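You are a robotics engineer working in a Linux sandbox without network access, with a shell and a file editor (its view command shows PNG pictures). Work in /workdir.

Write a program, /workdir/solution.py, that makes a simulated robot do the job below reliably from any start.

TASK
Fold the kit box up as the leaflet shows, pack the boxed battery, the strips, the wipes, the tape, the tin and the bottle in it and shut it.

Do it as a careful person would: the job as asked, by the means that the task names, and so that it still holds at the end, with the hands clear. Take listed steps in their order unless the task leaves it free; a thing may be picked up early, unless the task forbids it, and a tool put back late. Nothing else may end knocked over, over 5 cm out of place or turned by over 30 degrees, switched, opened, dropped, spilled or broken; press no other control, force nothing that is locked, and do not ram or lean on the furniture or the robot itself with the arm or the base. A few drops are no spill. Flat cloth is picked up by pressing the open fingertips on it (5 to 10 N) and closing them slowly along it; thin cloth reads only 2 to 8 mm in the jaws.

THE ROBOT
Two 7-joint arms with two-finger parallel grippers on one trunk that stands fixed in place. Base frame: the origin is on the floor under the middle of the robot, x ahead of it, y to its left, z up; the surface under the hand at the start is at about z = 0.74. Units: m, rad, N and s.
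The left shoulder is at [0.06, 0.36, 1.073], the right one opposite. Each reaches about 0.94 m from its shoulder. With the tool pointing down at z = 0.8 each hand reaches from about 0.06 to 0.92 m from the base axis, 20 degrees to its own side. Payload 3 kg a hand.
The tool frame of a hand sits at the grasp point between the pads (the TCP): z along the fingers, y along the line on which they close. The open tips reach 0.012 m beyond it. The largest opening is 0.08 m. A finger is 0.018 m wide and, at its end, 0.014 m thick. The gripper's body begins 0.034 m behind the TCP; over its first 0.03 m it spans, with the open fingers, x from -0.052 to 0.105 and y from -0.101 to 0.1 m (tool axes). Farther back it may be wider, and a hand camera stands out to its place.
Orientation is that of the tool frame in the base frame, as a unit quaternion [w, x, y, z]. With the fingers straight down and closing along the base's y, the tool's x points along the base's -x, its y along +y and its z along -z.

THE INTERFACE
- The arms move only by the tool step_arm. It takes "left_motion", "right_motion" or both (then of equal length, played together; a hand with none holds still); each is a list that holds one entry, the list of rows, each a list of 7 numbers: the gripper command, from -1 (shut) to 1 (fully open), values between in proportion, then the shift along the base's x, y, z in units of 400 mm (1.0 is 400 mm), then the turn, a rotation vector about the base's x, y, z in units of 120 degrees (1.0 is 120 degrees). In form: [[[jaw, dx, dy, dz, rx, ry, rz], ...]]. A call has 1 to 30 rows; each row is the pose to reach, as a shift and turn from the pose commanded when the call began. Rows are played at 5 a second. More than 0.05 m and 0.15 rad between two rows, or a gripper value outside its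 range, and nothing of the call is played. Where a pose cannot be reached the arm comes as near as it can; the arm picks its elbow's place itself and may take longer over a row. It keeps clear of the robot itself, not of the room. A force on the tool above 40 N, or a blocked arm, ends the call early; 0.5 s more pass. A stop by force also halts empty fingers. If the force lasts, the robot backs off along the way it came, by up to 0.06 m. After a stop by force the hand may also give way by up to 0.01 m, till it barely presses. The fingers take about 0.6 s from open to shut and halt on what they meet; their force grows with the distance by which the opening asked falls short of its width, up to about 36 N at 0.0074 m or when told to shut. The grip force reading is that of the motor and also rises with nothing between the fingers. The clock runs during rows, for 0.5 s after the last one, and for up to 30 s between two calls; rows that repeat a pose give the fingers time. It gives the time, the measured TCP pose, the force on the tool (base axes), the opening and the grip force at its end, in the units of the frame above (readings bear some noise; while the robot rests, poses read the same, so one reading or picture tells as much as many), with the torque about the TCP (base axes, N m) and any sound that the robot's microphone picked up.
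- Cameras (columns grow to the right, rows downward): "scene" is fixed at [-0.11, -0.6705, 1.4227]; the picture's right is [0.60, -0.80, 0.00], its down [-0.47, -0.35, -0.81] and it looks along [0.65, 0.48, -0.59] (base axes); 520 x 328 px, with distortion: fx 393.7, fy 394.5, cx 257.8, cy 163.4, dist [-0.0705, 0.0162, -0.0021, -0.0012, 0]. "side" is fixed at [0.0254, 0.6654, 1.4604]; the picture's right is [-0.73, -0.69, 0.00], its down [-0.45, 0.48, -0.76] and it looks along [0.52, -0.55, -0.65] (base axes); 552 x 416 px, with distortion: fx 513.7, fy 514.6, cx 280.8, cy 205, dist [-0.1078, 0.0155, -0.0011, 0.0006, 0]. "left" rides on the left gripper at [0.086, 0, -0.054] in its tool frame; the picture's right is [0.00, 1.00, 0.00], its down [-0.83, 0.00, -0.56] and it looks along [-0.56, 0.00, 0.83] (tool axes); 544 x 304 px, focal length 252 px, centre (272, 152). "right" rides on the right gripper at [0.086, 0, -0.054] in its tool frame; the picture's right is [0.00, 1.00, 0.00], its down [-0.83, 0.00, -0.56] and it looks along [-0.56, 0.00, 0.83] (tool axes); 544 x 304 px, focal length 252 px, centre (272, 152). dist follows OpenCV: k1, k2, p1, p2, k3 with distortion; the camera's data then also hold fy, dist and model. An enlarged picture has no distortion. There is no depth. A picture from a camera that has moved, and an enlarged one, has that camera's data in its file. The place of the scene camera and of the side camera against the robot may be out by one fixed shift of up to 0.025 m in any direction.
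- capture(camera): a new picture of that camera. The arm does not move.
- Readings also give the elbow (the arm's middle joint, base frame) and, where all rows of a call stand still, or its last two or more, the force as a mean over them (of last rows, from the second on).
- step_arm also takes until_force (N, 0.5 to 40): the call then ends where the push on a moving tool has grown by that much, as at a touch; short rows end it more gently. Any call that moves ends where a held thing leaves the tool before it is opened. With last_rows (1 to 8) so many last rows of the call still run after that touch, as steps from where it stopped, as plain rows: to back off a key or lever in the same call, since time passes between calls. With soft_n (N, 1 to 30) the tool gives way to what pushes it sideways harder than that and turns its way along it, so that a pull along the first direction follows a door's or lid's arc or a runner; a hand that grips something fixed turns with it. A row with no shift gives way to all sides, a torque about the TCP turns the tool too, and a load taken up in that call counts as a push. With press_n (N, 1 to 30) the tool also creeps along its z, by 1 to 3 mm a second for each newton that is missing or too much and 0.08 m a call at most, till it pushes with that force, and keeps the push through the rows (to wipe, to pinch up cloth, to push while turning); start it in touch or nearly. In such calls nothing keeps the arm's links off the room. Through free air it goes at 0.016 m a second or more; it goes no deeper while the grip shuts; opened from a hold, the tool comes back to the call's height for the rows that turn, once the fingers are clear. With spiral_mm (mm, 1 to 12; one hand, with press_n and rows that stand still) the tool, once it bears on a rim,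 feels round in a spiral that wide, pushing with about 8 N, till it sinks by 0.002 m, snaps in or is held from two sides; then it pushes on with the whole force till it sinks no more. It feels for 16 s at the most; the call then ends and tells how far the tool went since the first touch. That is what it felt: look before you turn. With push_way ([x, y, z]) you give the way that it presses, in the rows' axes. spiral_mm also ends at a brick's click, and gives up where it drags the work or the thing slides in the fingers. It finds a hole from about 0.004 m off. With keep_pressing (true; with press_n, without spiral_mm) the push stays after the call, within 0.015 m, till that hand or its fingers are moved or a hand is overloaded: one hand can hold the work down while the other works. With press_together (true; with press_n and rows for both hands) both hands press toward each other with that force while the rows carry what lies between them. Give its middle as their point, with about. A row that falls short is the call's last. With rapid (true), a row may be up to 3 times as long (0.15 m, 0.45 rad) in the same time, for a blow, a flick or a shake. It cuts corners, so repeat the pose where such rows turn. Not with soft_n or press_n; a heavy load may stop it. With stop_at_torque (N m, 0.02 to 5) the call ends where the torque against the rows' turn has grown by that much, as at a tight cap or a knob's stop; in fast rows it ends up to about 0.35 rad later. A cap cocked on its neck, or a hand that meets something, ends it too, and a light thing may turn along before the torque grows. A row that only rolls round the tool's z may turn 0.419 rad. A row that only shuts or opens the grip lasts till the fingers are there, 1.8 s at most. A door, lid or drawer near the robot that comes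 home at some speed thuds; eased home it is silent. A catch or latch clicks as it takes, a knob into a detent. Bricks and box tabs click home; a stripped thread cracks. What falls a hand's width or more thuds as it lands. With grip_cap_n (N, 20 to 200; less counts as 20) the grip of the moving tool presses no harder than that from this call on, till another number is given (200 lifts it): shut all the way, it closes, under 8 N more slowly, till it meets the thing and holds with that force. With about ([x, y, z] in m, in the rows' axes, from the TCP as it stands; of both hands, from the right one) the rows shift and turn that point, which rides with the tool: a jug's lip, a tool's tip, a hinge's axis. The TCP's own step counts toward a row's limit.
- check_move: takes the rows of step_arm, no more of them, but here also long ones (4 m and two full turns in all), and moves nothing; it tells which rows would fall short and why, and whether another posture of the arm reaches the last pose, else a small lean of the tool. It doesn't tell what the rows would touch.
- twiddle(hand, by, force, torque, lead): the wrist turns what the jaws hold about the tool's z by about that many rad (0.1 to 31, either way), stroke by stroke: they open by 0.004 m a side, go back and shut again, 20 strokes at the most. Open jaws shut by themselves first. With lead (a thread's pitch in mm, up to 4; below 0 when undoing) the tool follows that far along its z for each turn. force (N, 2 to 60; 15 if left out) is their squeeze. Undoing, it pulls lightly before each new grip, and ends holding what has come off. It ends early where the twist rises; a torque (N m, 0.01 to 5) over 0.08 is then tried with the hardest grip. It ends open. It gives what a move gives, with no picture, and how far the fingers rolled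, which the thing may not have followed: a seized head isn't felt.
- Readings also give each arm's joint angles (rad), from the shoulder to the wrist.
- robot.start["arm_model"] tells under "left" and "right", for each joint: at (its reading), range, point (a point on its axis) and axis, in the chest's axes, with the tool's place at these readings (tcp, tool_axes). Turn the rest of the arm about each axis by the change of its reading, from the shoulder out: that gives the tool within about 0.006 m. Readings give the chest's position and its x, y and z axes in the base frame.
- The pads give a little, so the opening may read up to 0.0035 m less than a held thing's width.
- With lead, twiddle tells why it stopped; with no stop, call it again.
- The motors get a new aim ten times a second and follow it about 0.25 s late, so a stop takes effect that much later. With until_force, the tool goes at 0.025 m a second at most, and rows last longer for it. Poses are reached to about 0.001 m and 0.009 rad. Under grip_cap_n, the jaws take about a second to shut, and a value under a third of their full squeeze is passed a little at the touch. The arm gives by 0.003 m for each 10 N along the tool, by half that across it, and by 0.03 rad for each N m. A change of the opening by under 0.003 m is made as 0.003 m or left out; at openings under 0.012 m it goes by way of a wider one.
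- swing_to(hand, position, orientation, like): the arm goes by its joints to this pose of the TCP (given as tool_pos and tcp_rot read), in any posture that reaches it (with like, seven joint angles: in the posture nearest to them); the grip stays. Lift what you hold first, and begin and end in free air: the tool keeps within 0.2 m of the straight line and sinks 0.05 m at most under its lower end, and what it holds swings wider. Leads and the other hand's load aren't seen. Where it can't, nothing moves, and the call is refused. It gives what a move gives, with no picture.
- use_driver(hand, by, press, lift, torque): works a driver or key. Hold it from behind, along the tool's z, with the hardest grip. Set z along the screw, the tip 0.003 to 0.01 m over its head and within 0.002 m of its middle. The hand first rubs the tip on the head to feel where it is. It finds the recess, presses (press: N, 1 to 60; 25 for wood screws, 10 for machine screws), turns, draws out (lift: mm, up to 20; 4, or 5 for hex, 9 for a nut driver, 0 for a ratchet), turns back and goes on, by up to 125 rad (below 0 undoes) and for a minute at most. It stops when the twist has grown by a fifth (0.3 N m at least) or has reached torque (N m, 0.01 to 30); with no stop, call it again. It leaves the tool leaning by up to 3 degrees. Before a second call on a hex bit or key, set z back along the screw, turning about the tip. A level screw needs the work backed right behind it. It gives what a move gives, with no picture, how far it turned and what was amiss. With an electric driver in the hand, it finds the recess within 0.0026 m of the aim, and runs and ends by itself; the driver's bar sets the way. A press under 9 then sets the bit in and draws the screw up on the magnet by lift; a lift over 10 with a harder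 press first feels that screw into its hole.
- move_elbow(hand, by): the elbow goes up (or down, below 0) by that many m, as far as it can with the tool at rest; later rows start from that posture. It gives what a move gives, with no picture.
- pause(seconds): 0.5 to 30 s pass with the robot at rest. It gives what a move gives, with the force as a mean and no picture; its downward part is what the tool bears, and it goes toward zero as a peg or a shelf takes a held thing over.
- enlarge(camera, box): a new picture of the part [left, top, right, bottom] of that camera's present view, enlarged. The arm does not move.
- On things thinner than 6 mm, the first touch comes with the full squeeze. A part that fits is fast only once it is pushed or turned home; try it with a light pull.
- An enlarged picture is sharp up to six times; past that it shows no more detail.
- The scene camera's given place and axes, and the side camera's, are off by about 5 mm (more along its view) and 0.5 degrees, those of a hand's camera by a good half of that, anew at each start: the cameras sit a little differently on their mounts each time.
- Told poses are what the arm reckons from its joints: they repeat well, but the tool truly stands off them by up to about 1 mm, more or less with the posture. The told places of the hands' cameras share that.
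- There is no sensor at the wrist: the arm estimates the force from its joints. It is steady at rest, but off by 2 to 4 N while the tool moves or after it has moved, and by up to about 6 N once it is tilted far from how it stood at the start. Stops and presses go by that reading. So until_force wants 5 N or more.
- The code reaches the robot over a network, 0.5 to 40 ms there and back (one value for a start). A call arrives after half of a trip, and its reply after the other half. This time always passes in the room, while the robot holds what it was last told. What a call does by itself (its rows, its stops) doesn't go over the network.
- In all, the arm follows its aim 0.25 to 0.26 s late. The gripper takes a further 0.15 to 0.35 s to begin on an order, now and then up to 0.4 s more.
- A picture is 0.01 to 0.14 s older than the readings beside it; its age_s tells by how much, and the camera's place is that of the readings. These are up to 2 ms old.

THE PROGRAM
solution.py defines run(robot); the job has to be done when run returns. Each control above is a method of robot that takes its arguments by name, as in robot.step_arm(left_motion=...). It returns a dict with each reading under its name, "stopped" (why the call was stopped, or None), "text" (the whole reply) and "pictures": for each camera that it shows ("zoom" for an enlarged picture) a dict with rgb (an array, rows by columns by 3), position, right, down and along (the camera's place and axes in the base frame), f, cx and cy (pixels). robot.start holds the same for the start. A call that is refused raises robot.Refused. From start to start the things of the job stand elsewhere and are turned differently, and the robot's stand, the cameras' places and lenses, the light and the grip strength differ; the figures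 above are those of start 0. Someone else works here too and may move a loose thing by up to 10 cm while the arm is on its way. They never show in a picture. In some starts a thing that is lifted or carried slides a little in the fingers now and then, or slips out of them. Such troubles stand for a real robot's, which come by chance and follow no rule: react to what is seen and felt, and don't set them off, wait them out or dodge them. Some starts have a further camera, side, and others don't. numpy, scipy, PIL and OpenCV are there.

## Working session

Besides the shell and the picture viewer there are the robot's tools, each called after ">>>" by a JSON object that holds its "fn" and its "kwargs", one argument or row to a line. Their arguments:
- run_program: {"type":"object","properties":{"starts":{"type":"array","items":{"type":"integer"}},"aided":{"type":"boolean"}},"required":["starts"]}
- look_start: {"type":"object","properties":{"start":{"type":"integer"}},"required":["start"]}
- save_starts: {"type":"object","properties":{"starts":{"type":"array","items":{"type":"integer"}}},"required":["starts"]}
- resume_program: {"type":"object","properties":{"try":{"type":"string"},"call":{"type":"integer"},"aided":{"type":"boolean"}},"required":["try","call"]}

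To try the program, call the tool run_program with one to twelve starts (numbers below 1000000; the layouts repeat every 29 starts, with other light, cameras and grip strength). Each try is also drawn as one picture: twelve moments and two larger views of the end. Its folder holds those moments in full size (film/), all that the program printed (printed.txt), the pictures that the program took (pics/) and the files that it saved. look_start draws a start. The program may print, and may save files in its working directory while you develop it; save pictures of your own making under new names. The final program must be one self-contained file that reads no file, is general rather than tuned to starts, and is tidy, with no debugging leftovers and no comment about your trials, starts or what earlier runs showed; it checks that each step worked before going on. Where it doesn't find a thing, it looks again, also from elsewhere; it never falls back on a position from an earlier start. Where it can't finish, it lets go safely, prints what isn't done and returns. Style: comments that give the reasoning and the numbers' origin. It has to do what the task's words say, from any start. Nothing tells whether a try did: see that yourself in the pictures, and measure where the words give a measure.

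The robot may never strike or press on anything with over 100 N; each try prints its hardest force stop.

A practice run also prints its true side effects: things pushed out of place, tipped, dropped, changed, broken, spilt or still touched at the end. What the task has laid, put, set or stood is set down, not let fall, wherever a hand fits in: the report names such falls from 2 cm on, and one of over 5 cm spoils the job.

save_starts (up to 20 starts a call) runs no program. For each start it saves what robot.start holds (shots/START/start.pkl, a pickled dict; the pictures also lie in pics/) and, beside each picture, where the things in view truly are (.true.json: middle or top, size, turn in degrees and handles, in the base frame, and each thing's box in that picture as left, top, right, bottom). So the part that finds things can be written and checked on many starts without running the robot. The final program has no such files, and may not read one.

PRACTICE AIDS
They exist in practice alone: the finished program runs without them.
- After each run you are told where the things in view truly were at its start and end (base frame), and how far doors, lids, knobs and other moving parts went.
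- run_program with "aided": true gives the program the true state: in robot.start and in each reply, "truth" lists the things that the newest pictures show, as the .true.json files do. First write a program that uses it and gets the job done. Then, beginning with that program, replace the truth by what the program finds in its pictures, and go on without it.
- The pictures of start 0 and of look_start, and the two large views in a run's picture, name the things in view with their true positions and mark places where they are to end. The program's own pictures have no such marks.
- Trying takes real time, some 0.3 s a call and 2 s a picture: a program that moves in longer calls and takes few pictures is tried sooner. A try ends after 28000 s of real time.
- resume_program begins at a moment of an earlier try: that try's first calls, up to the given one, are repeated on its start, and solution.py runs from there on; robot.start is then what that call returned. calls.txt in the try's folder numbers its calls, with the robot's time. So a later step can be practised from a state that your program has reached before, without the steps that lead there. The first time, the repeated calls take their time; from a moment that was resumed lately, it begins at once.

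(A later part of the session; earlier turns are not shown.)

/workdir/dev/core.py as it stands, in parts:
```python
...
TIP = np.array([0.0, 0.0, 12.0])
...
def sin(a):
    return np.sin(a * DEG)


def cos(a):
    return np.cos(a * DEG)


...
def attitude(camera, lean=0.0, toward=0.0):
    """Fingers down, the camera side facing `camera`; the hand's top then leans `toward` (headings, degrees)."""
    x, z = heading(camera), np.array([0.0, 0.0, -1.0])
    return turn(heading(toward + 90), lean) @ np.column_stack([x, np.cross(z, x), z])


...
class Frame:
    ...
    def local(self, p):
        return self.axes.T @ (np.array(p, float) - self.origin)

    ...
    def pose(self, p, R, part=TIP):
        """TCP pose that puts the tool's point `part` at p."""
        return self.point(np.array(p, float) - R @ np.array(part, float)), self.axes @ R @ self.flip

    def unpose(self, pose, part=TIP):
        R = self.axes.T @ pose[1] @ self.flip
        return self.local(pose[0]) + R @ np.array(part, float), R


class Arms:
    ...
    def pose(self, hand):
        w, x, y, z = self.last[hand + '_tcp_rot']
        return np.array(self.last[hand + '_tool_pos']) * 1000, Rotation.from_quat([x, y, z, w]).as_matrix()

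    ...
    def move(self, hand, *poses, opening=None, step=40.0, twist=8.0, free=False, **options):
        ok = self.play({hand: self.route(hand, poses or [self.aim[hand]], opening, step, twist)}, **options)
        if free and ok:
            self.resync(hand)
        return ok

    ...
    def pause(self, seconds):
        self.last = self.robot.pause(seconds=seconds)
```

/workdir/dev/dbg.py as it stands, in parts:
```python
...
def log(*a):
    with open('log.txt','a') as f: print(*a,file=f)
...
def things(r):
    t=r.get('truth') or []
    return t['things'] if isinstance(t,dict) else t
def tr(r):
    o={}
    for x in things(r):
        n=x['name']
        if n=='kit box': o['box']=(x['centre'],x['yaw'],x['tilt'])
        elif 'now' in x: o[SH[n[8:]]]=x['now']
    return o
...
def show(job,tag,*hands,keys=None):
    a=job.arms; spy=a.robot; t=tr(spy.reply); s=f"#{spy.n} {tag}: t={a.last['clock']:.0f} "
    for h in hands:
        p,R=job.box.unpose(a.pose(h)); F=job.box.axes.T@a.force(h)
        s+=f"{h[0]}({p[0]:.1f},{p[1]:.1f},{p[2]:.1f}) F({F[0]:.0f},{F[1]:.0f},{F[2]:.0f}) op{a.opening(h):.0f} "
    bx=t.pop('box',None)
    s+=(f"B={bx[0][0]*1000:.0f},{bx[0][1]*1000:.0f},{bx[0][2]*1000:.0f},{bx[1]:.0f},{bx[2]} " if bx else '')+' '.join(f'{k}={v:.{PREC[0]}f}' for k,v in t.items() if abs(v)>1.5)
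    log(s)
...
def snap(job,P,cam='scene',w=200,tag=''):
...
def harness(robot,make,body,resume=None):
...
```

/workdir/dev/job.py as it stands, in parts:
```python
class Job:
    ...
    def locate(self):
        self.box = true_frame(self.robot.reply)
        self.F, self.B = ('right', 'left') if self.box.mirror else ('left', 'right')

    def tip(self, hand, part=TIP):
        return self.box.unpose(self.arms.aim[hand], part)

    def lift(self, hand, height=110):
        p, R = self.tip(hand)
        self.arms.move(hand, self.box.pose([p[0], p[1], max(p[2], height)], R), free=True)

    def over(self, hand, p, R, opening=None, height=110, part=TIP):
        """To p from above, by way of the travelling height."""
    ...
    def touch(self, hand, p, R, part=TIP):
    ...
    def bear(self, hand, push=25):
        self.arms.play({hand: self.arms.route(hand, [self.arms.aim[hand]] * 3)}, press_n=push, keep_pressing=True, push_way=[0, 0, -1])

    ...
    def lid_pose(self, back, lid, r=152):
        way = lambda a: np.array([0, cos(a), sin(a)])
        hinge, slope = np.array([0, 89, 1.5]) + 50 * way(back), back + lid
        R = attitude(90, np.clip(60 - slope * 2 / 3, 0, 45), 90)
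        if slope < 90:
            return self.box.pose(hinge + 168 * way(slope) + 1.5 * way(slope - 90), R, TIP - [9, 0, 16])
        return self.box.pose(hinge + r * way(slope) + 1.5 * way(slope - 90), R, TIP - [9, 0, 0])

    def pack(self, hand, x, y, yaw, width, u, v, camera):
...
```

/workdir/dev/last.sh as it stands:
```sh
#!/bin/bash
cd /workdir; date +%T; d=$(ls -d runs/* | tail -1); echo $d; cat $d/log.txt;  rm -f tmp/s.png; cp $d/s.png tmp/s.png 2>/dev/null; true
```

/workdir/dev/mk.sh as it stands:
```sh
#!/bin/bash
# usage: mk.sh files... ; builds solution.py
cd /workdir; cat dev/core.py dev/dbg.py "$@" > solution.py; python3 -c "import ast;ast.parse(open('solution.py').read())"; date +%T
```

```bash
cd /workdir && dev/last.sh | grep -v "down:\|met:\|preload:\|shift\|again:\|^top\|STOP touch" | cut -c1-190
```

```text
21:53:11
runs/044_start16
#149 held: t=280 l(-0.6,195.9,6.6) F(9,-9,28) op0 r(0.0,358.3,110.6) F(-3,-2,0) op0 B=583,16,741,180,0 LBe=87 RBe=87 Ls=89
#157 lifted: t=295 r(-1.1,348.3,27.3) F(3,22,13) op0 B=583,16,742,180,0 flap=39 LBe=87 RBe=87 Ls=89
#160 60: t=302 r(-0.0,339.6,26.6) F(-3,4,-2) op0 B=583,16,741,180,0 flap=57 LBe=87 RBe=87 Ls=89
#161 folded: t=304 r(0.2,295.5,24.1) F(-2,5,2) op0 B=583,16,742,180,0 flap=134 LBe=87 RBe=87 Ls=89
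#163 released: t=312 r(0.4,331.5,29.2) F(-1,-0,-1) op0 B=583,16,741,180,0 flap=79 LBe=87 RBe=87 Ls=89
#169 held: t=319 l(-50.6,221.7,6.3) F(10,-9,24) op0 r(0.1,332.3,109.5) F(-1,-1,-0) op0 B=583,16,742,180,0 flap=79 LBe=87 RBe=87 Ls=89
#177 lifted: t=334 r(145.7,252.4,21.0) F(14,3,2) op0 B=587,15,742,-180,0 Rwing=29 flap=79 LBe=87 RBe=87 Ls=89
#180 60: t=341 r(136.4,274.0,27.7) F(6,-1,2) op0 B=587,15,742,-180,0 Rwing=50 flap=79 LBe=87 RBe=87 Ls=89
#181 folded: t=344 r(82.7,273.3,13.1) F(-1,-2,4) op0 B=587,15,742,-180,0 Rwing=160 flap=79 LBe=87 RBe=87 Ls=89
#183 released: t=352 r(129.9,274.0,29.1) F(-1,-1,-1) op0 B=587,15,742,-180,0 Rwing=94 flap=79 LBe=87 RBe=87 Ls=89
#191 held: t=361 l(53.5,222.7,6.2) F(7,-9,26) op0 r(-125.0,300.8,109.8) F(-4,-1,-1) op0 B=586,16,742,-180,0 Rwing=94 flap=79 RBe=87 LBe=87 Rs=89
#199 lifted: t=376 r(-147.1,250.0,26.7) F(-14,-1,2) op0 B=586,15,742,-180,0 Lwing=39 Rwing=94 flap=79 RBe=87 LBe=87 Rs=89
#202 60: t=383 r(-141.8,274.8,27.5) F(-6,-1,-3) op0 B=586,15,742,-180,0 Rwing=94 Lwing=50 flap=78 RBe=87 LBe=87 Rs=89
#203 folded: t=386 r(-85.5,274.9,12.2) F(-4,1,2) op0 B=586,15,742,-180,0 Rwing=94 Lwing=162 flap=78 RBe=87 LBe=87 Rs=89
#205 released: t=394 r(-132.9,274.7,29.0) F(-1,0,-2) op0 B=586,15,742,-180,0 Rwing=94 Lwing=96 flap=78 RBe=87 LBe=87 Rs=89
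#210 wings done: t=400 l(-0.7,-85.8,110.0) F(-0,0,-0) op0 r(-133.3,273.8,109.6) F(-2,-1,-1) op0 B=586,15,742,-180,0 top=87 inner=92 front=89 Lwing=96 Ls=89 Rs=89 flap=78
#216 pinched: t=415 r(0.6,312.1,21.5) F(-2,-1,-1) op3 B=586,15,742,-180,0 top=87 flap=77 inner=94 front=90 Rwing=94 Lwing=96 Ls=89
#217 raised: t=419 r(0.9,194.6,200.2) F(-3,2,1) op3 B=586,15,742,-180,0 top=86 flap=65 inner=95 front=90 lid=14 Rwing=94 Ls=89 Lwing=96
#219 eased: t=425 r(0.6,278.6,120.3) F(0,0,0) op3 B=586,15,742,-180,0 top=86 flap=77 inner=95 front=90 lid=2 Rwing=94 Lwing=96 Ls=89
#220 open: t=426 r(0.5,278.6,120.3) F(-1,-0,0) op50 B=586,15,742,-180,0 top=86 inner=95 front=90 flap=77 Ls=89 Rs=89 Rwing=94
#221 clear: t=427 r(0.5,267.1,164.0) F(-1,-1,-2) op50 B=586,15,742,-180,0 top=86 inner=95 front=90 flap=77 Ls=89 Rs=89 Rwing=94
   #223 STOP stopped in row 6 (right hand): the force on the tool passed its limit at 40 N (the readings are from after the stop); the commanded pose is now the measured one
#224 slope 14: t=434 r(-1.8,304.4,34.0) F(0,9,14) op0 B=586,15,742,-180,0 top=85 inner=95 front=90 flap=77 Lwing=96 Ls=89 Rs=89
#225 slope 25: t=435 r(0.2,285.4,67.3) F(-2,1,-3) op0 B=586,14,742,-180,0 top=85 inner=95 front=90 flap=77 Lwing=96 Rwing=94 Ls=89
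#226 slope 35: t=436 r(0.2,269.8,100.7) F(-3,1,1) op0 B=586,15,742,-180,0 top=85 inner=95 front=90 flap=77 lid=4 Lwing=96 Rwing=94 Ls=89
#227 slope 45: t=438 r(0.1,247.7,131.4) F(-3,1,-2) op0 B=586,15,742,-180,0 top=85 inner=95 front=90 flap=77 lid=6 Rwing=94 Lwing=96 Ls=89
#228 slope 60: t=439 r(-0.8,208.0,168.2) F(-2,1,-3) op0 B=587,15,743,-180,1 top=85 inner=95 front=90 flap=77 lid=10 Rwing=94 Lwing=96 Ls=89
#229 slope 75: t=441 r(-0.4,159.8,192.0) F(-0,1,-3) op0 B=587,15,742,-180,1 top=85 inner=95 front=90 flap=77 lid=11 Rwing=94 Lwing=96 Ls=89
#230 slope 88: t=442 r(0.0,113.8,202.5) F(-1,-0,-3) op0 B=586,14,742,-180,1 top=85 inner=95 front=90 flap=77 lid=10 Rwing=94 Lwing=96 Ls=89
#231 up: t=444 r(0.0,67.5,200.6) F(-1,-1,-2) op0 B=586,15,742,-180,0 top=85 inner=95 front=90 flap=77 lid=12 Rwing=94 Lwing=96 Ls=89
#232 up: t=444 r(0.0,67.5,200.6) F(-1,-1,-2) op0 B=586,15,742,-180,0 top=85 inner=95 front=90 flap=77 lid=11 Rwing=94 Lwing=96 Ls=89
```

```bash
cd /workdir && cat > dev/x.py <<'E'
def body(j):
    F,B=j.F,j.B; arms=j.arms
    arms.move(B,*[j.lid_pose(s-8,8) for s in (88,75,60,48)],step=20)
    p,R=j.tip(B); arms.move(B,j.box.pose(p+[0,40,0],R)); j.over(B,[60,380,260],attitude(0),height=260)
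    arms.move(F,opening=50); j.lift(F,130)
    snap(j,[60,60,80],'side',200); j.locate(); show(j,'back up',F,B)
    j.pack(F,480,324,20,48,-40,-26,0)
    j.pack(B,586,-398,163,40,-5,40,-90)
    j.pack(F,604,345,-67,46,50,5,0)
    snap(j,[0,0,20],'scene',200); j.locate(); show(j,'half',F,B)
    j.pack(B,477,-376,90,44,53,-47,-90)
    j.pack(F,770,323,0,40,54,54,-90)
    j.pack(B,746,-332,89,30,-60,40,-90)
    j.over(F,[0,-100,220],attitude(-90))
    snap(j,[0,0,20],'left',200); j.locate(); show(j,'packed',F,B)
    for x in things(j.robot.reply):
        if not x['name'].startswith('kit'): log(x['name'],j.box.local(np.array(x['centre'])*1000).round(),x['yaw'],x['tilt'])
def run(robot): harness(robot,Job,body,('044_start16',232))
E
dev/mk.sh dev/job.py dev/x.py
```

```text
21:53:34
```

>>> {"fn": "resume_program", "kwargs": {
  "try": "044_start16",
  "call": 232,
  "aided": true
}}

```text
start 16: the program ran to its end; ended at 596 s after 97 calls; force stops 1, the hardest at 40 N; side effects: none; picture: runs/045_start16/film.png
truly, at the start (base frame, m): kit box middle [0.593, 0.012, 0.741], turned 180.0 degrees; boxed battery middle [0.48, 0.324, 0.748], turned 20.0 degrees; kit box inside top [0.593, 0.011, 0.743], turned 180.0 degrees; strips middle [0.586, -0.398, 0.748], turned 163.0 degrees; wipes middle [0.604, 0.345, 0.749], turned -67.0 degrees; tape middle [0.477, -0.376, 0.75], turned -120.0 degrees; tin middle [0.77, 0.323, 0.749], turned 167.0 degrees; bottle middle [0.746, -0.332, 0.749], turned 89.0 degrees; kit box lid flap middle [0.591, -0.315, 0.741], turned to 0.0 degrees (shut 90.0, open 0.0); kit box lid middle [0.592, -0.211, 0.741], turned to 0.0 degrees (shut 90.0, open 0.0); kit box left lid wing middle [0.713, -0.215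, 0.741], turned to 0.0 degrees (shut 90.0, open 0.0); kit box right lid wing middle [0.47, -0.213, 0.741], turned to 0.0 degrees (shut 90.0, open 0.0); kit box back wall middle [0.592, -0.102, 0.741], turned to -0.0 degrees (shut 90.0, open 0.0); kit box inner wall middle [0.594, 0.183, 0.741], turned to -0.0 degrees (shut 90.0, open 0.0); kit box left back ear middle [0.724, -0.102, 0.741], turned to 0.0 degrees (shut 90.0, open 0.0); kit box right back ear middle [0.461, -0.101, 0.741], turned to 0.0 degrees (shut 90.0, open 0.0)
truly, at the end (base frame, m): kit box middle [0.586, 0.015, 0.741], turned -180.0 degrees; boxed battery middle [0.626, 0.041, 0.751], turned 0.0 degrees; kit box inside top [0.586, 0.013, 0.743], turned -180.0 degrees; strips middle [0.591, -0.026, 0.751], turned 90.0 degrees; wipes middle [0.537, 0.01, 0.752], turned 0.0 degrees; tape middle [0.533, 0.062, 0.753], turned -119.0 degrees; tin middle [0.533, -0.039, 0.752], turned 77.0 degrees; bottle middle [0.647, -0.025, 0.752], turned 90.0 degrees; kit box lid flap middle [0.587, -0.257, 0.87], turned to 76.8 degrees (shut 90.0, open 0.0); kit box wall top middle [0.586, 0.101, 0.792], turned to 84.0 degrees (shut 90.0, open 0.0); kit box inner wall middle [0.586, 0.097, 0.768], turned to 95.2 degrees (shut 90.0, open 0.0); kit box front wall middle [0.586, 0.104, 0.767], turned to 89.4 degrees (shut 90.0, open 0.0); kit box right lid wing middle [0.487, -0.184, 0.827], turned to 94.2 degrees (shut 90.0, open 0.0); kit box lid middle [0.587, -0.191, 0.809], turned to -0.5 degrees (shut 90.0, open 0.0); kit box left side middle [0.693, 0.015, 0.767], turned to 89.0 degrees (shut 90.0, open 0.0); kit box right side middle [0.479, 0.014, 0.767], turned to 89.0 degrees (shut 90.0, open 0.0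)
truly, parts that move: kit box lid flap turns from 90 (shut) to 0 (open) degrees: 0 at the start, 0 to 134.7 on the way, 76.8 at the end; kit box lid turns from 90 (shut) to 0 (open) degrees: 0 at the start, -1.3 to 14.3 on the way, -0.5 at the end; kit box left lid wing turns from 90 (shut) to 0 (open) degrees: 0 at the start, 0 to 163.5 on the way, 96.2 at the end; kit box right lid wing turns from 90 (shut) to 0 (open) degrees: 0 at the start, -0.1 to 160.1 on the way, 94.2 at the end; kit box back wall turns from 90 (shut) to 0 (open) degrees: -0 at the start, -0.1 to 30.4 on the way, 30.4 at the end; kit box inner wall turns from 90 (shut) to 0 (open) degrees: -0 at the start, -0 to 95.5 on the way, 95.2 at the end; kit box left back ear turns from 90 (shut) to 0 (open) degrees: 0 at the start, 0 to 87.1 on the way, 87.1 at the end; kit box right back ear turns from 90 (shut) to 0 (open) degrees: 0 at the start, 0 to 87 on the way, 87 at the end
```

```bash
cd /workdir && dev/last.sh | cut -c1-170
```

```text
22:02:13
runs/045_start16
#239 back up: t=456 l(-0.6,-85.9,130.0) F(1,1,-0) op49 r(59.4,379.9,259.5) F(-2,-1,-2) op0 B=586,15,741,-180,0 top=84 inner=95 front=89 Ls=89 Rs=89 flap=77 LBe=87 RBe=87
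#244 gripped: t=464 l(104.6,-309.2,7.5) F(-0,-1,0) op48 B=586,15,741,-180,0 flap=77 front=89 top=84 inner=95 Rwing=94 Lwing=96 Rs=89
weight [ 0.  -0.5 -0.5]
#249 set: t=471 l(-40.5,-26.0,10.9) F(0,-0,1) op48 B=586,15,741,-180,0 inner=95 Ls=89 front=89 top=84 LBe=87 back=30 Rs=89 RBe=87
#253 out: t=476 l(59.7,-259.8,130.3) F(-0,-0,0) op52 B=586,15,741,-180,0 flap=77 top=84 front=89 inner=95 Rwing=94 Rs=89 Lwing=96
#258 gripped: t=485 r(1.3,413.5,7.0) F(-2,-0,2) op39 B=586,15,741,-180,0 flap=77 top=84 front=89 inner=95 Rwing=94 Lwing=96
weight [0.7 0.7 0.2]
#263 set: t=494 r(-4.7,40.7,9.9) F(-1,-1,0) op39 B=586,15,741,-180,0 back=30 LBe=87 RBe=87 Ls=89 Rs=89 inner=95 front=89 top=84
#267 out: t=500 r(60.4,330.6,259.8) F(-3,-1,-0) op45 B=586,15,741,-180,0 flap=77 top=84 front=89 inner=95 Rwing=94 Lwing=96 Rs=89
#272 gripped: t=508 l(-19.2,-330.1,7.2) F(-0,0,2) op45 B=586,15,741,-180,0 flap=77 Rwing=94 front=89 top=84 inner=95 Lwing=96 Ls=89
weight [-0.9  0.5 -1.6]
#277 set: t=516 l(49.0,4.7,10.6) F(-0,-1,2) op45 B=586,15,741,-180,0 Rs=89 RBe=87 inner=95 front=89 top=84 back=30 LBe=87 Ls=89
#281 out: t=522 l(59.7,-260.4,130.4) F(0,-0,0) op50 B=586,15,741,-180,0 flap=77 top=84 front=89 inner=95 Rwing=94 Lwing=96 Rs=89
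#282 half: t=522 l(59.4,-260.5,130.4) F(0,-0,0) op50 r(60.7,330.4,259.7) F(-2,1,-1) op45 B=586,15,741,-180,0 flap=77 top=84 front=89 inner=95 Rwing=94 Lwing=96 Rs=89
#287 gripped: t=530 r(110.8,391.1,6.9) F(-2,-2,0) op44 B=586,15,741,-180,0 flap=77 Rwing=94 top=84 front=89 inner=95 Rs=89 Lwing=96
weight [-1.1  0.3 -1.3]
#293 set: t=542 r(52.8,-46.3,10.7) F(-1,-0,-1) op44 B=586,15,741,-180,0 inner=95 front=89 Rs=89 top=84 RBe=87 back=30 Ls=89 LBe=87
#297 out: t=548 r(60.4,330.8,259.6) F(-2,-0,-2) op49 B=586,15,741,-180,0 flap=77 top=84 front=89 inner=95 Rwing=94 Lwing=96 Rs=89
#302 gripped: t=556 l(-185.7,-307.4,7.2) F(0,-0,1) op39 B=586,15,741,-180,0 flap=77 Rwing=94 Lwing=96 front=89 top=84 inner=95 Ls=89
weight [-0.6  0.  -2.7]
#307 set: t=564 l(53.6,53.9,10.5) F(-0,-0,1) op39 B=586,15,741,-180,0 RBe=87 Rs=89 back=30 LBe=87 inner=95 top=84 front=89 flap=77
#311 out: t=570 l(59.8,-260.1,130.3) F(1,0,-0) op45 B=586,15,741,-180,0 flap=77 top=84 front=89 inner=95 Rwing=94 Lwing=96 Rs=89
#316 gripped: t=579 r(-158.4,348.1,6.8) F(-1,-2,-1) op29 B=586,15,741,-180,0 Lwing=96 top=84 flap=77 front=89 inner=95 LBe=87 back=30
weight [ 1.8 -0.1  0.4]
#321 set: t=588 r(-60.5,40.3,10.1) F(-1,-0,-1) op29 B=586,15,741,-180,0 LBe=87 Ls=89 back=30 inner=95 front=89 top=84 RBe=87 Rs=89
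#325 out: t=594 r(60.4,330.5,259.4) F(-1,-0,-1) op35 B=586,15,741,-180,0 flap=77 top=84 front=89 inner=95 Rwing=94 Lwing=96 Rs=89
#329 packed: t=596 l(-0.5,-100.2,220.1) F(1,-2,1) op45 r(60.0,330.7,259.4) F(-0,-1,-2) op35 B=586,15,741,-180,0 flap=77 top=84 inner=95 front=89 Rwing=94 Ls=89 Rs=89
boxed battery [-40. -26.  11.] 0.0 0
strips [-5. 41. 11.] 90.0 0
wipes [49.  5. 12.] 0.0 0
tape [ 53. -47.  13.] -119.0 0
tin [53. 54. 12.] 77.0 0
bottle [-61.  40.  12.] 90.0 0
```

View /workdir/tmp/s.png

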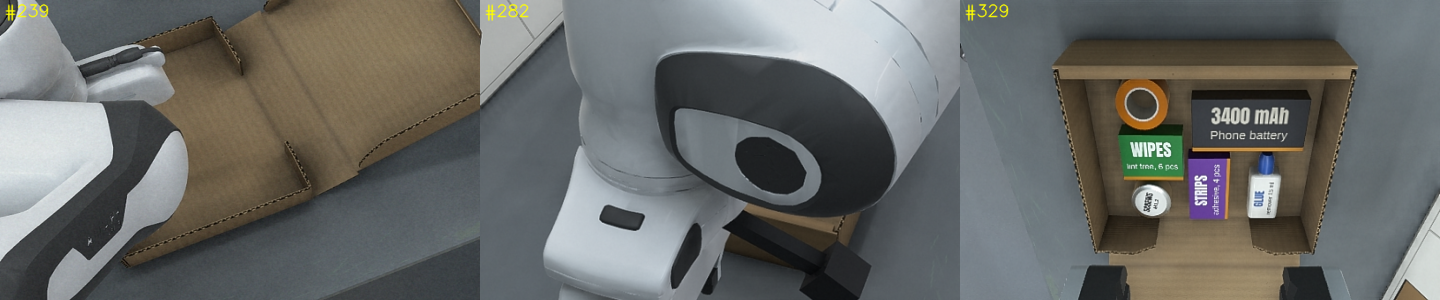

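```bash
cd /workdir
cat >> dev/job.py <<'E'

    def on_lid(self, back, lid, r, lean):
        way = lambda a: np.array([0, cos(a), sin(a)])
        hinge, slope = np.array([0, 89, 1.5]) + 50 * way(back), back + lid
        R = attitude(0, lean, 90)
        if slope < 90:
            return self.box.pose(hinge + 168 * way(slope) + 1.5 * way(slope - 90), R, TIP + [0, 53, -16])
        return self.box.pose(hinge + r * way(slope) + 1.5 * way(slope - 90), R, TIP + [0, 53 if lean < 180 - slope else 40, 0])

    def on_flap(self, lid, flap, d=26, off=0):
        way = lambda a: np.array([0, cos(a), sin(a)])
        p = np.array([0, 89, 51.5]) + 168 * way(90 + lid) + d * way(90 + lid + flap) + (1.5 + off) * way(lid + flap)
        return self.box.pose(p, attitude(-90, 25, -90), TIP - [9, 0, 0])

    def shut(self):
        arms, at, F, B = self.arms, self.box.pose, self.F, self.B
        R, heel = attitude(-90, 45, -90), TIP + [9, 0, 0]
        self.over(F, [0, -86, 58], R, 0, part=heel, height=130)
        self.touch(F, [0, -86, 53], R, heel)
        self.bear(F, 20)
        show(self, 'held', F)
        p, Q = self.box.unpose(self.on_lid(20, 0, 0, 40))
        self.over(B, p + [0, 25, 0], Q, 80, height=220)
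        for s in (22, 35, 45, 60, 75, 88):
            assert arms.move(B, self.on_lid(s - 6, 6, 0, min(40, 60 - s * 0.6)), step=15)
            show(self, f'slope {s}', B)
        for lid in (12, 25, 38, 50):
            assert arms.move(B, self.on_lid(89, lid, 152, 8), step=12)
            show(self, f'lid {lid}', B, F)
        snap(self, [0, 0, 80], 'side', 220)
        p, Q = self.tip(F)
        arms.move(F, at(p + [0, -40, 15], Q), step=15, free=True)
        arms.move(F, self.on_flap(72, 77, off=40))
        for lid, r, lean in ((55, 135, 12), (60, 112, 17), (66, 88, 21), (72, 62, 24), (72, 74.5, 23.5)):
            assert arms.move(B, self.on_lid(90, lid, r, lean), step=10)
            show(self, f'lid {lid}', B)
        snap(self, [0, 0, 60], 'side', 200)
        for lid, flap, off in ((72, 77, 5), (72, 77, 0), (72, 85, 0), (72, 95, 0), (73, 106, 0), (75, 106, 0), (77.5, 104, 0)):
            assert arms.move(F, self.on_flap(lid, flap, off=off), step=8 if off else 3)
            show(self, f'flap {lid} {flap}', F, B)
        snap(self, [0, -60, 60], 'scene', 120)
        arms.move(B, self.on_lid(90, 78, 75, 18), step=3)
        show(self, 'follow', B, F)
        p, Q = self.tip(F)
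        arms.move(F, at(p + [0, -20, 4], Q), step=5)
        show(self, 'off flap', F, B)
        arms.move(F, at(p + [0, -20, 45], Q), at([0, -62, 98], Q, heel), step=15)
        for h in (80, 70, 60, 56, 53, 51):
            arms.move(F, at([0, -66, h], Q, heel), step=3)
            show(self, f'press {h}', F, B)
        arms.pause(5)
        self.lift(B, 150)
        show(self, 'B off', F, B)
        for h in (56, 62, 100):
            arms.move(F, at([0, -66, h], Q, heel), step=5)
            show(self, f'off {h}', F)
        self.over(F, [0, -100, 220], attitude(-90))
        snap(self, [0, 0, 50], 'left', 200)
        show(self, 'end')
        for _ in range(2):
            arms.pause(15)
            show(self, 'later')
E
cat > dev/x.py <<'E'
def body(j):
    PREC[0]=1
    j.shut()
def run(robot): harness(robot,Job,body,('045_start16',329))
E
dev/mk.sh dev/job.py dev/x.py
```

```text
22:03:41
```

>>> {"fn": "resume_program", "kwargs": {
  "try": "045_start16",
  "call": 329,
  "aided": true
}}

```text
start 16: the program crashed; ended at 609 s after 7 calls; force stops 2, the hardest at 40 N; side effects: kitbox roll is still touched; picture: runs/046_start16/film.png
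truly, at the start (base frame, m): kit box middle [0.593, 0.012, 0.741], turned 180.0 degrees; boxed battery middle [0.48, 0.324, 0.748], turned 20.0 degrees; kit box inside top [0.593, 0.011, 0.743], turned 180.0 degrees; strips middle [0.586, -0.398, 0.748], turned 163.0 degrees; wipes middle [0.604, 0.345, 0.749], turned -67.0 degrees; tape middle [0.477, -0.376, 0.75], turned -120.0 degrees; tin middle [0.77, 0.323, 0.749], turned 167.0 degrees; bottle middle [0.746, -0.332, 0.749], turned 89.0 degrees; kit box lid flap middle [0.591, -0.315, 0.741], turned to 0.0 degrees (shut 90.0, open 0.0); kit box lid middle [0.592, -0.211, 0.741], turned to 0.0 degrees (shut 90.0, open 0.0); kit box left lid wing middle [0.713, -0.215, 0.741], turned to 0.0 degrees (shut 90.0, open 0.0); kit box right lid wing middle [0.47, -0.213, 0.741], turned to 0.0 degrees (shut 90.0, open 0.0); kit box back wall middle [0.592, -0.102, 0.741], turned to -0.0 degrees (shut 90.0, open 0.0); kit box inner wall middle [0.594, 0.183, 0.741], turned to -0.0 degrees (shut 90.0, open 0.0); kit box left back ear middle [0.724, -0.102, 0.741], turned to 0.0 degrees (shut 90.0, open 0.0); kit box right back ear middle [0.461, -0.101, 0.741], turned to 0.0 degrees (shut 90.0, open 0.0)
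truly, at the end (base frame, m): kit box middle [0.587, 0.015, 0.741], turned -180.0 degrees; boxed battery middle [0.626, 0.041, 0.751], turned 0.0 degrees; kit box inside top [0.587, 0.013, 0.743], turned -180.0 degrees; strips middle [0.591, -0.026, 0.751], turned 90.0 degrees; wipes middle [0.538, 0.01, 0.752], turned 0.0 degrees; tape middle [0.533, 0.062, 0.753], turned -119.0 degrees; tin middle [0.533, -0.039, 0.752], turned 77.0 degrees; bottle middle [0.647, -0.025, 0.752], turned 90.0 degrees; kit box wall top middle [0.586, 0.101, 0.792], turned to 84.1 degrees (shut 90.0, open 0.0); kit box inner wall middle [0.586, 0.097, 0.768], turned to 95.1 degrees (shut 90.0, open 0.0); kit box front wall middle [0.586, 0.104, 0.767], turned to 89.5 degrees (shut 90.0, open 0.0); kit box lid flap middle [0.587, -0.258, 0.87], turned to 76.8 degrees (shut 90.0, open 0.0); kit box lid middle [0.587, -0.191, 0.809], turned to -0.5 degrees (shut 90.0, open 0.0); kit box left side middle [0.693, 0.015, 0.767], turned to 89.0 degrees (shut 90.0, open 0.0); kit box right side middle [0.48, 0.014, 0.767], turned to 89.0 degrees (shut 90.0, open 0.0); kit box right lid wing middle [0.487, -0.184, 0.827], turned to 94.2 degrees (shut 90.0, open 0.0)
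truly, parts that move: kit box lid flap turns from 90 (shut) to 0 (open) degrees: 0 at the start, 0 to 76.8 on the way, 76.8 at the end; kit box lid turns from 90 (shut) to 0 (open) degrees: 0 at the start, -0.5 to 11.4 on the way, -0.5 at the end; kit box left lid wing turns from 90 (shut) to 0 (open) degrees: 0 at the start, 0 to 96.2 on the way, 96.2 at the end; kit box right lid wing turns from 90 (shut) to 0 (open) degrees: 0 at the start, 0 to 94.2 on the way, 94.2 at the end; kit box back wall turns from 90 (shut) to 0 (open) degrees: -0 at the start, -0 to 30.4 on the way, 30.4 at the end; kit box inner wall turns from 90 (shut) to 0 (open) degrees: -0 at the start, -0 to 95.5 on the way, 95.1 at the end; kit box left back ear turns from 90 (shut) to 0 (open) degrees: 0 at the start, 0 to 87.1 on the way, 87.1 at the end; kit box right back ear turns from 90 (shut) to 0 (open) degrees: 0 at the start, 0 to 87 on the way, 87 at the end
Traceback (most recent call last):
  File "solution.py", line 537, in run
    def run(robot): harness(robot,Job,body,('045_start16',329))
                    ~~~~~~~^^^^^^^^^^^^^^^^^^^^^^^^^^^^^^^^^^^^
  File "solution.py", line 225, in harness
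    try: body(job)
         ~~~~^^^^^
  File "solution.py", line 536, in body
    j.shut()
    ~~~~~~^^
  File "solution.py", line 496, in shut
    assert arms.move(B, self.on_lid(s - 6, 6, 0, min(40, 60 - s * 0.6)), step=15)
           ~~~~~~~~~^^^^^^^^^^^^^^^^^^^^^^^^^^^^^^^^^^^^^^^^^^^^^^^^^^^^^^^^^^^^^
AssertionError
```

```bash
cd /workdir && dev/last.sh | sed 's/ [LR]s=[0-9.]*//g; s/ [LR]Be=[0-9.]*//g; s/ front=[0-9.]*//; s/ inner=[0-9.]*//; s/ top=[0-9.]*//' | cut -c1-190
```

```text
22:07:51
runs/046_start16
   #332 STOP touch
#333 held: t=602 l(-0.9,-79.4,59.5) F(3,-2,21) op0 B=586,15,741,-180,0 flap=76.8
   #335 STOP stopped in row 7 (right hand): the force on the tool passed its limit at 40 N (the readings are from after the stop); the commanded pose is now the measured one
   #336 STOP stopped in row 2 (right hand): the force on the tool passed its limit at 40 N (the readings are from after the stop); the commanded pose is now the measured one
```

View /workdir/tmp/s.png

```text
The path /workdir/tmp/s.png does not exist. Please provide a valid path.
```

```bash
cd /workdir && python3 - <<'E'
s=open('dev/job.py').read()
s=s.replace("def on_lid(self, back, lid, r, lean):","def on_lid(self, back, lid, r, lean, opening=80):")
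s=s.replace("R, TIP + [0, 53, -16])","R, TIP + [0, opening / 2 + 13, -16]) + (opening,)")
s=s.replace("R, TIP + [0, 53 if lean < 180 - slope else 40, 0])","R, TIP + [0, opening / 2 + 13 * (lean < 180 - slope), 0]) + (opening,)")
s=s.replace("self.on_lid(20, 0, 0, 40))","self.on_lid(22, 0, 0, 35, 0))").replace("p + [0, 25, 0], Q, 80, height=220","p + [0, 25, 0], Q, 0, height=220")
s=s.replace("for s in (22, 35, 45, 60, 75, 88):\n            assert arms.move(B, self.on_lid(s - 6, 6, 0, min(40, 60 - s * 0.6)), step=15)","for s in (25, 35, 45, 60, 75, 88):\n            assert arms.move(B, self.on_lid(s - 6, 6, 0, min(35, 60 - s * 0.6), 0), step=15)")
s=s.replace("self.on_lid(89, lid, 152, 8), step=12","self.on_lid(89, lid, 152, 8, 0), step=12")
s=s.replace("""        for lid, r, lean in ((55, 135, 12), (60, 112, 17), (66, 88, 21), (72, 62, 24), (72, 74.5, 23.5)):
            assert arms.move(B, self.on_lid(90, lid, r, lean), step=10)""","""        for lid, r, lean, opening in ((52, 148, 10, 20), (54, 140, 12, 40), (56, 130, 14, 60), (60, 112, 17, 80), (66, 88, 21, 80), (72, 62, 24, 80), (72, 74.5, 23.5, 80)):
            assert arms.move(B, self.on_lid(90, lid, r, lean, opening), step=10)""")
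open('dev/job.py','w').write(s)
E
cat >> dev/last.sh <<'E'
E
cat > dev/l.sh <<'E'
#!/bin/bash
cd /workdir; dev/last.sh | sed 's/ [LR]s=[0-9.]*//g; s/ [LR]Be=[0-9.]*//g; s/ front=[0-9.]*//; s/ inner=[0-9.]*//; s/ top=[0-9.]*//' | cut -c1-190
E
chmod +x dev/l.sh; dev/mk.sh dev/job.py dev/x.py
```

```text
22:08:11
```

>>> {"fn": "resume_program", "kwargs": {
  "try": "045_start16",
  "call": 329,
  "aided": true
}}

```text
start 16: the program ran to its end; ended at 692 s after 55 calls; force stops 0; side effects: kitbox lid is still touched; picture: runs/047_start16/film.png
truly, at the start (base frame, m): kit box middle [0.593, 0.012, 0.741], turned 180.0 degrees; boxed battery middle [0.48, 0.324, 0.748], turned 20.0 degrees; kit box inside top [0.593, 0.011, 0.743], turned 180.0 degrees; strips middle [0.586, -0.398, 0.748], turned 163.0 degrees; wipes middle [0.604, 0.345, 0.749], turned -67.0 degrees; tape middle [0.477, -0.376, 0.75], turned -120.0 degrees; tin middle [0.77, 0.323, 0.749], turned 167.0 degrees; bottle middle [0.746, -0.332, 0.749], turned 89.0 degrees; kit box lid flap middle [0.591, -0.315, 0.741], turned to 0.0 degrees (shut 90.0, open 0.0); kit box lid middle [0.592, -0.211, 0.741], turned to 0.0 degrees (shut 90.0, open 0.0); kit box left lid wing middle [0.713, -0.215, 0.741], turned to 0.0 degrees (shut 90.0, open 0.0); kit box right lid wing middle [0.47, -0.213, 0.741], turned to 0.0 degrees (shut 90.0, open 0.0); kit box back wall middle [0.592, -0.102, 0.741], turned to -0.0 degrees (shut 90.0, open 0.0); kit box inner wall middle [0.594, 0.183, 0.741], turned to -0.0 degrees (shut 90.0, open 0.0); kit box left back ear middle [0.724, -0.102, 0.741], turned to 0.0 degrees (shut 90.0, open 0.0); kit box right back ear middle [0.461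, -0.101, 0.741], turned to 0.0 degrees (shut 90.0, open 0.0)
truly, at the end (base frame, m): kit box middle [0.588, 0.031, 0.741], turned -179.0 degrees; boxed battery middle [0.628, 0.058, 0.751], turned 1.0 degrees; kit box inside top [0.588, 0.029, 0.743], turned -179.0 degrees; strips middle [0.593, -0.011, 0.751], turned 91.0 degrees; wipes middle [0.539, 0.025, 0.752], turned 1.0 degrees; tape middle [0.534, 0.077, 0.753], turned -118.0 degrees; tin middle [0.535, -0.024, 0.752], turned 79.0 degrees; bottle middle [0.649, -0.009, 0.752], turned 91.0 degrees; kit box lid middle [0.589, -0.024, 0.856], turned to 57.1 degrees (shut 90.0, open 0.0); kit box lid flap middle [0.588, 0.045, 0.93], turned to 29.2 degrees (shut 90.0, open 0.0); kit box right lid wing middle [0.488, -0.009, 0.846], turned to 93.6 degrees (shut 90.0, open 0.0); kit box left lid wing middle [0.689, -0.005, 0.846], turned to 95.7 degrees (shut 90.0, open 0.0); kit box back wall middle [0.59, -0.067, 0.765], turned to 70.2 degrees (shut 90.0, open 0.0); kit box right back ear middle [0.511, -0.057, 0.767], turned to 88.1 degrees (shut 90.0, open 0.0); kit box left back ear middle [0.669, -0.055, 0.767], turned to 88.1 degrees (shut 90.0, open 0.0); kit box wall top middle [0.587, 0.117, 0.792], turned to 84.1 degrees (shut 90.0, open 0.0)
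truly, parts that move: kit box lid flap turns from 90 (shut) to 0 (open) degrees: 0 at the start, 0 to 121.7 on the way, 29.2 at the end; kit box lid turns from 90 (shut) to 0 (open) degrees: 0 at the start, -0.5 to 90.4 on the way, 57.1 at the end; kit box left lid wing turns from 90 (shut) to 0 (open) degrees: 0 at the start, 0 to 96.2 on the way, 95.7 at the end; kit box right lid wing turns from 90 (shut) to 0 (open) degrees: 0 at the start, 0 to 94.2 on the way, 93.6 at the end; kit box back wall turns from 90 (shut) to 0 (open) degrees: -0 at the start, -0 to 90.5 on the way, 70.2 at the end; kit box inner wall turns from 90 (shut) to 0 (open) degrees: -0 at the start, -0 to 95.2 on the way, 95 at the end; kit box left back ear turns from 90 (shut) to 0 (open) degrees: 0 at the start, 0 to 90 on the way, 88.1 at the end; kit box right back ear turns from 90 (shut) to 0 (open) degrees: 0 at the start, 0 to 90 on the way, 88.1 at the end
```

```bash
cd /workdir && dev/l.sh
```

```text
22:11:50
runs/047_start16
   #332 STOP touch
#333 held: t=602 l(-1.1,-79.6,59.7) F(1,-2,20) op0 B=586,15,741,-180,0 flap=76.8
#336 slope 25: t=608 r(0.5,291.6,66.3) F(-1,0,-0) op0 B=586,15,741,-180,0 flap=96.1 Rwing=94.2
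#337 slope 35: t=609 r(0.9,273.6,99.9) F(-2,0,-1) op0 B=586,15,741,-180,0 flap=79.0 Rwing=94.2 Lwing=96.2
#338 slope 45: t=610 r(1.5,250.1,130.0) F(-2,1,0) op0 B=586,15,741,-180,0 flap=78.9 Rwing=94.2 Lwing=96.2
#339 slope 60: t=612 r(1.0,209.9,165.8) F(-1,0,1) op0 B=586,15,741,-180,0 flap=78.9 lid=2.8 Rwing=94.2 Lwing=96.2
#340 slope 75: t=613 r(0.8,161.5,190.6) F(-2,0,-0) op0 B=586,15,741,-180,0 flap=78.9 lid=4.9 Rwing=94.2 Lwing=96.2
#341 slope 88: t=614 r(0.4,115.0,201.3) F(-1,0,-1) op0 B=586,15,741,-180,0 flap=78.9 lid=6.2 Rwing=94.2 Lwing=96.2
#342 lid 12: t=616 r(0.9,75.9,198.8) F(-2,1,-0) op0 l(-1.3,-79.5,59.6) F(1,-2,21) op0 B=587,15,742,-180,0 flap=78.9 lid=10.0 Rwing=94.2 Lwing=96.2
#343 lid 25: t=617 r(0.6,42.7,188.6) F(-4,2,-2) op0 l(-1.3,-79.5,59.6) F(1,-2,21) op0 B=587,15,742,-180,0 flap=78.9 lid=23.1 Rwing=94.2 Lwing=96.2
#344 lid 38: t=618 r(0.2,13.1,171.2) F(-2,1,-1) op0 l(-1.3,-79.5,59.6) F(1,-1,21) op0 B=587,15,742,-180,0 flap=78.9 lid=36.2 Rwing=94.2 Lwing=96.2
#345 lid 50: t=619 r(1.4,-10.1,150.1) F(-2,1,-1) op0 l(-1.3,-79.1,59.7) F(2,-1,21) op0 B=587,15,741,-180,0 flap=78.9 lid=48.4 Rwing=94.2 Lwing=96.2
#349 lid 52: t=623 r(1.0,-3.6,139.9) F(-4,0,-1) op20 B=589,26,741,-178,0 lid=48.9 flap=78.8 Rwing=94.2 Lwing=96.1 back=90.5
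#350 lid 54: t=624 r(0.5,9.5,128.3) F(-4,1,-1) op40 B=589,26,741,-178,0 lid=50.7 flap=78.8 Rwing=94.2 Lwing=96.1 back=90.5
#351 lid 56: t=625 r(1.0,23.5,115.0) F(-2,0,1) op60 B=588,27,741,-179,0 lid=52.8 flap=78.8 Rwing=94.2 back=90.5 Lwing=96.1
#352 lid 60: t=626 r(0.9,43.8,92.9) F(-2,1,0) op80 B=588,27,741,-179,0 lid=56.3 flap=78.8 back=90.5 Rwing=94.2
#353 lid 66: t=628 r(0.8,59.2,70.1) F(-2,0,-0) op80 B=588,27,741,-179,0 flap=78.7 back=90.5 lid=61.5
#354 lid 72: t=628 r(0.7,67.0,56.4) F(-2,0,2) op80 B=588,27,741,-179,0 back=90.3 flap=78.7 lid=66.9
#355 lid 72: t=629 r(0.6,55.9,59.8) F(0,2,-0) op80 B=588,32,741,-179,0 flap=78.6 back=90.5 lid=66.6
#357 flap 72 77: t=631 l(-0.7,-97.9,81.0) F(-1,-4,-0) op0 r(0.5,55.6,59.9) F(0,1,0) op80 B=588,32,741,-179,0 flap=102.8 back=90.3 lid=66.9
#358 flap 72 77: t=632 l(-0.8,-93.7,78.7) F(0,-3,1) op0 r(0.3,55.5,59.8) F(-0,1,-0) op80 B=588,32,741,-179,0 flap=109.5 back=89.3 lid=68.3
#359 flap 72 85: t=633 l(-0.5,-90.5,76.4) F(0,-5,1) op0 r(0.3,55.5,59.8) F(-1,1,-0) op80 B=588,32,741,-179,0 flap=112.7 back=87.4 lid=70.7
#360 flap 72 95: t=634 l(-0.4,-86.6,74.5) F(-1,-4,2) op0 r(0.3,55.5,59.9) F(-0,1,-0) op80 B=588,32,741,-179,0 flap=116.8 back=85.8 lid=72.7
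#361 flap 73 106: t=634 l(-0.3,-82.6,71.6) F(-1,-4,1) op0 r(0.6,55.1,59.9) F(-0,1,-0) op80 B=588,31,741,-179,0 flap=121.7 back=85.3 lid=73.6
#362 flap 75 106: t=635 l(-0.3,-82.5,65.2) F(0,-3,1) op0 r(0.5,55.2,59.6) F(-1,0,-1) op80 B=588,31,741,-179,0 flap=120.7 back=85.4 lid=74.1 RFe=89.6
#363 flap 77.5 104: t=636 l(-0.1,-83.9,58.5) F(-1,-1,2) op0 r(0.4,55.3,60.0) F(-1,1,-0) op80 B=588,31,741,-179,0 flap=112.8 back=85.3 lid=73.6 RFe=89.6
#365 follow: t=638 r(0.2,53.5,60.2) F(-0,1,8) op80 l(0.1,-83.9,57.4) F(-1,-2,-2) op0 B=588,31,741,-179,0 flap=120.5 back=87.7 lid=73.9
#366 off flap: t=639 l(-0.5,-104.0,62.0) F(-1,1,0) op0 r(0.2,54.0,56.9) F(-2,1,2) op80 B=588,31,741,-179,0 flap=89.8 back=86.7 lid=78.1
#368 press 80: t=643 l(-0.6,-58.5,83.9) F(-1,-1,2) op0 r(0.3,54.4,55.6) F(-2,1,-1) op80 B=588,31,741,-179,0 back=88.8 flap=70.9 lid=80.5
#369 press 70: t=644 l(-0.8,-58.6,74.5) F(-1,-1,4) op0 r(0.2,54.3,55.6) F(-2,1,-1) op80 B=588,31,741,-179,0 back=89.1 flap=59.3 lid=83.8
#370 press 60: t=645 l(-0.8,-58.4,66.4) F(1,-1,6) op0 r(0.3,54.4,55.7) F(-2,1,-1) op80 B=588,31,741,-179,0 back=88.5 flap=38.4 lid=87.7
#371 press 56: t=646 l(-0.6,-58.6,63.8) F(-2,-2,9) op0 r(0.4,54.3,55.7) F(-2,1,-1) op80 B=588,31,741,-179,0 back=88.5 flap=27.0 lid=88.7
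#372 press 53: t=647 l(-0.9,-58.6,60.8) F(0,-4,11) op0 r(0.4,54.4,55.8) F(-2,1,-1) op80 B=588,31,741,-179,0 back=88.5 flap=8.9 lid=90.0
#373 press 51: t=648 l(-0.9,-58.6,60.5) F(1,-4,13) op0 r(0.4,54.3,55.8) F(-2,1,-1) op80 B=588,31,741,-179,0 back=88.4 flap=7.4 lid=90.1
#375 B off: t=654 l(-1.0,-58.3,60.4) F(-1,-2,13) op0 r(0.5,54.2,149.9) F(-3,1,-2) op80 B=588,31,741,-179,0 flap=5.8 lid=90.4 Rwing=93.9 Lwing=95.9
#376 off 56: t=655 l(-0.9,-58.3,61.2) F(-4,-1,4) op0 B=588,31,741,-179,0 flap=10.4 lid=90.0 Rwing=93.9 Lwing=95.9
#377 off 62: t=656 l(-0.4,-58.0,65.9) F(-0,-1,0) op0 B=588,31,741,-179,0 flap=27.9 lid=88.2 Rwing=93.9 Lwing=95.9
#378 off 100: t=658 l(-0.6,-57.3,104.0) F(-1,-0,-2) op0 B=588,31,741,-179,0 flap=28.2 lid=76.0 Rwing=93.9 Lwing=95.9 back=85.7
#382 end: t=660 B=588,31,741,-179,0 lid=57.2 flap=29.2 Rwing=93.7 Lwing=95.7 back=70.0
#383 later: t=676 B=588,31,741,-179,0 lid=57.1 flap=29.2 Rwing=93.6 Lwing=95.7 back=70.2
#384 later: t=692 B=588,31,741,-179,0 lid=57.1 flap=29.2 Rwing=93.6 Lwing=95.7 back=70.2
```

View /workdir/tmp/s.png

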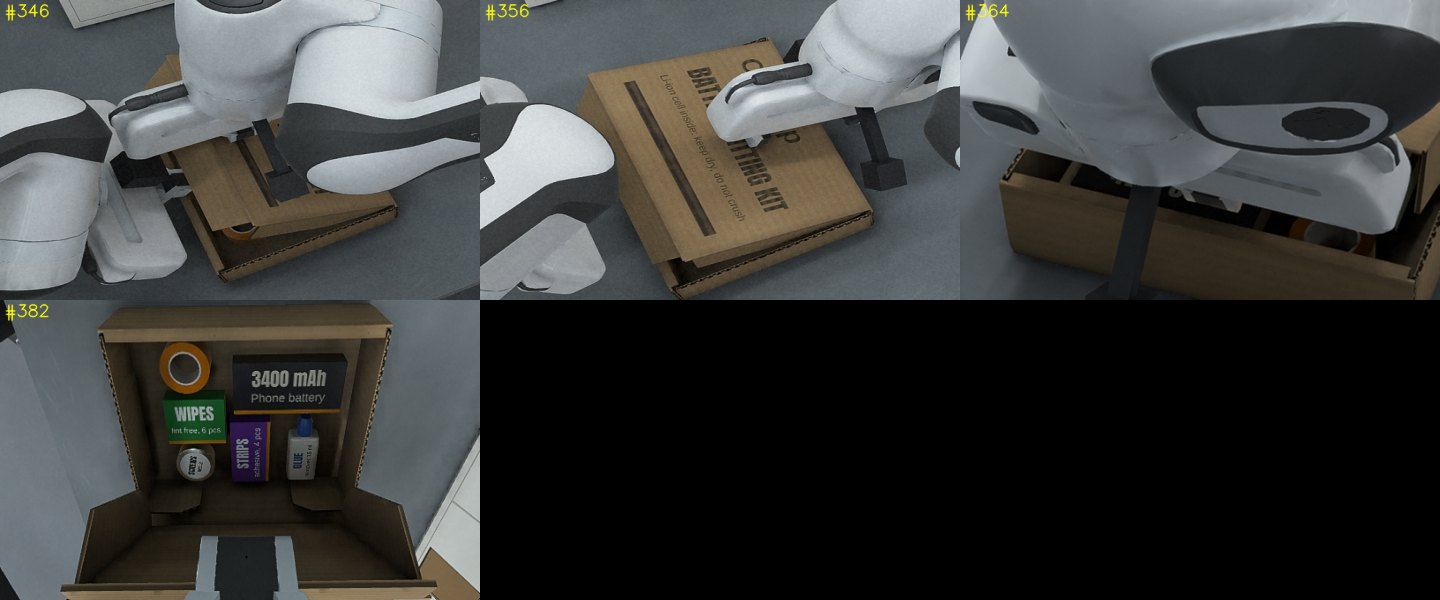

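```bash
cd /workdir && python3 - <<'E'
s=open('dev/job.py').read()
s=s.replace("""        self.over(F, [0, -86, 58], R, 0, part=heel, height=130)
        self.touch(F, [0, -86, 53], R, heel)
        self.bear(F, 20)
""","""        toe = TIP - [9, 0, 0]
        self.over(F, [0, -98, 45], R, 0, part=toe, height=130)
        arms.move(F, at([0, -91, 45], R, toe), step=3)
""")
s=s.replace("""        p, Q = self.tip(F)
        arms.move(F, at(p + [0, -40, 15], Q), step=15, free=True)
        arms.move(F, self.on_flap(72, 77, off=40))
""","")
s=s.replace("""        snap(self, [0, 0, 60], 'side', 200)
""","""        snap(self, [0, 0, 60], 'side', 200)
        arms.move(F, at([0, -115, 48], R, toe), self.on_flap(72, 77, off=30), step=15)
""")
s=s.replace("""        for h in (80, 70, 60, 56, 53, 51):
""","""        assert tr(self.robot.reply)['flap'] > 85
        for h in (80, 70, 60, 56, 53):
""")
s=s.replace("self.over(F, [0, -100, 220], attitude(-90))\n        snap(self, [0, 0, 50], 'left', 200)","self.over(F, [0, -200, 220], attitude(-90))\n        snap(self, [0, 0, 50], 'side', 200)")
s=s.replace("for _ in range(2):\n            arms.pause(15)","for _ in range(2):\n            arms.pause(10)")
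s=s.replace("""        snap(self, [0, 0, 80], 'side', 220)\n""","")
open('dev/job.py','w').write(s)
E
dev/mk.sh dev/job.py dev/x.py
```

```text
22:12:37
```

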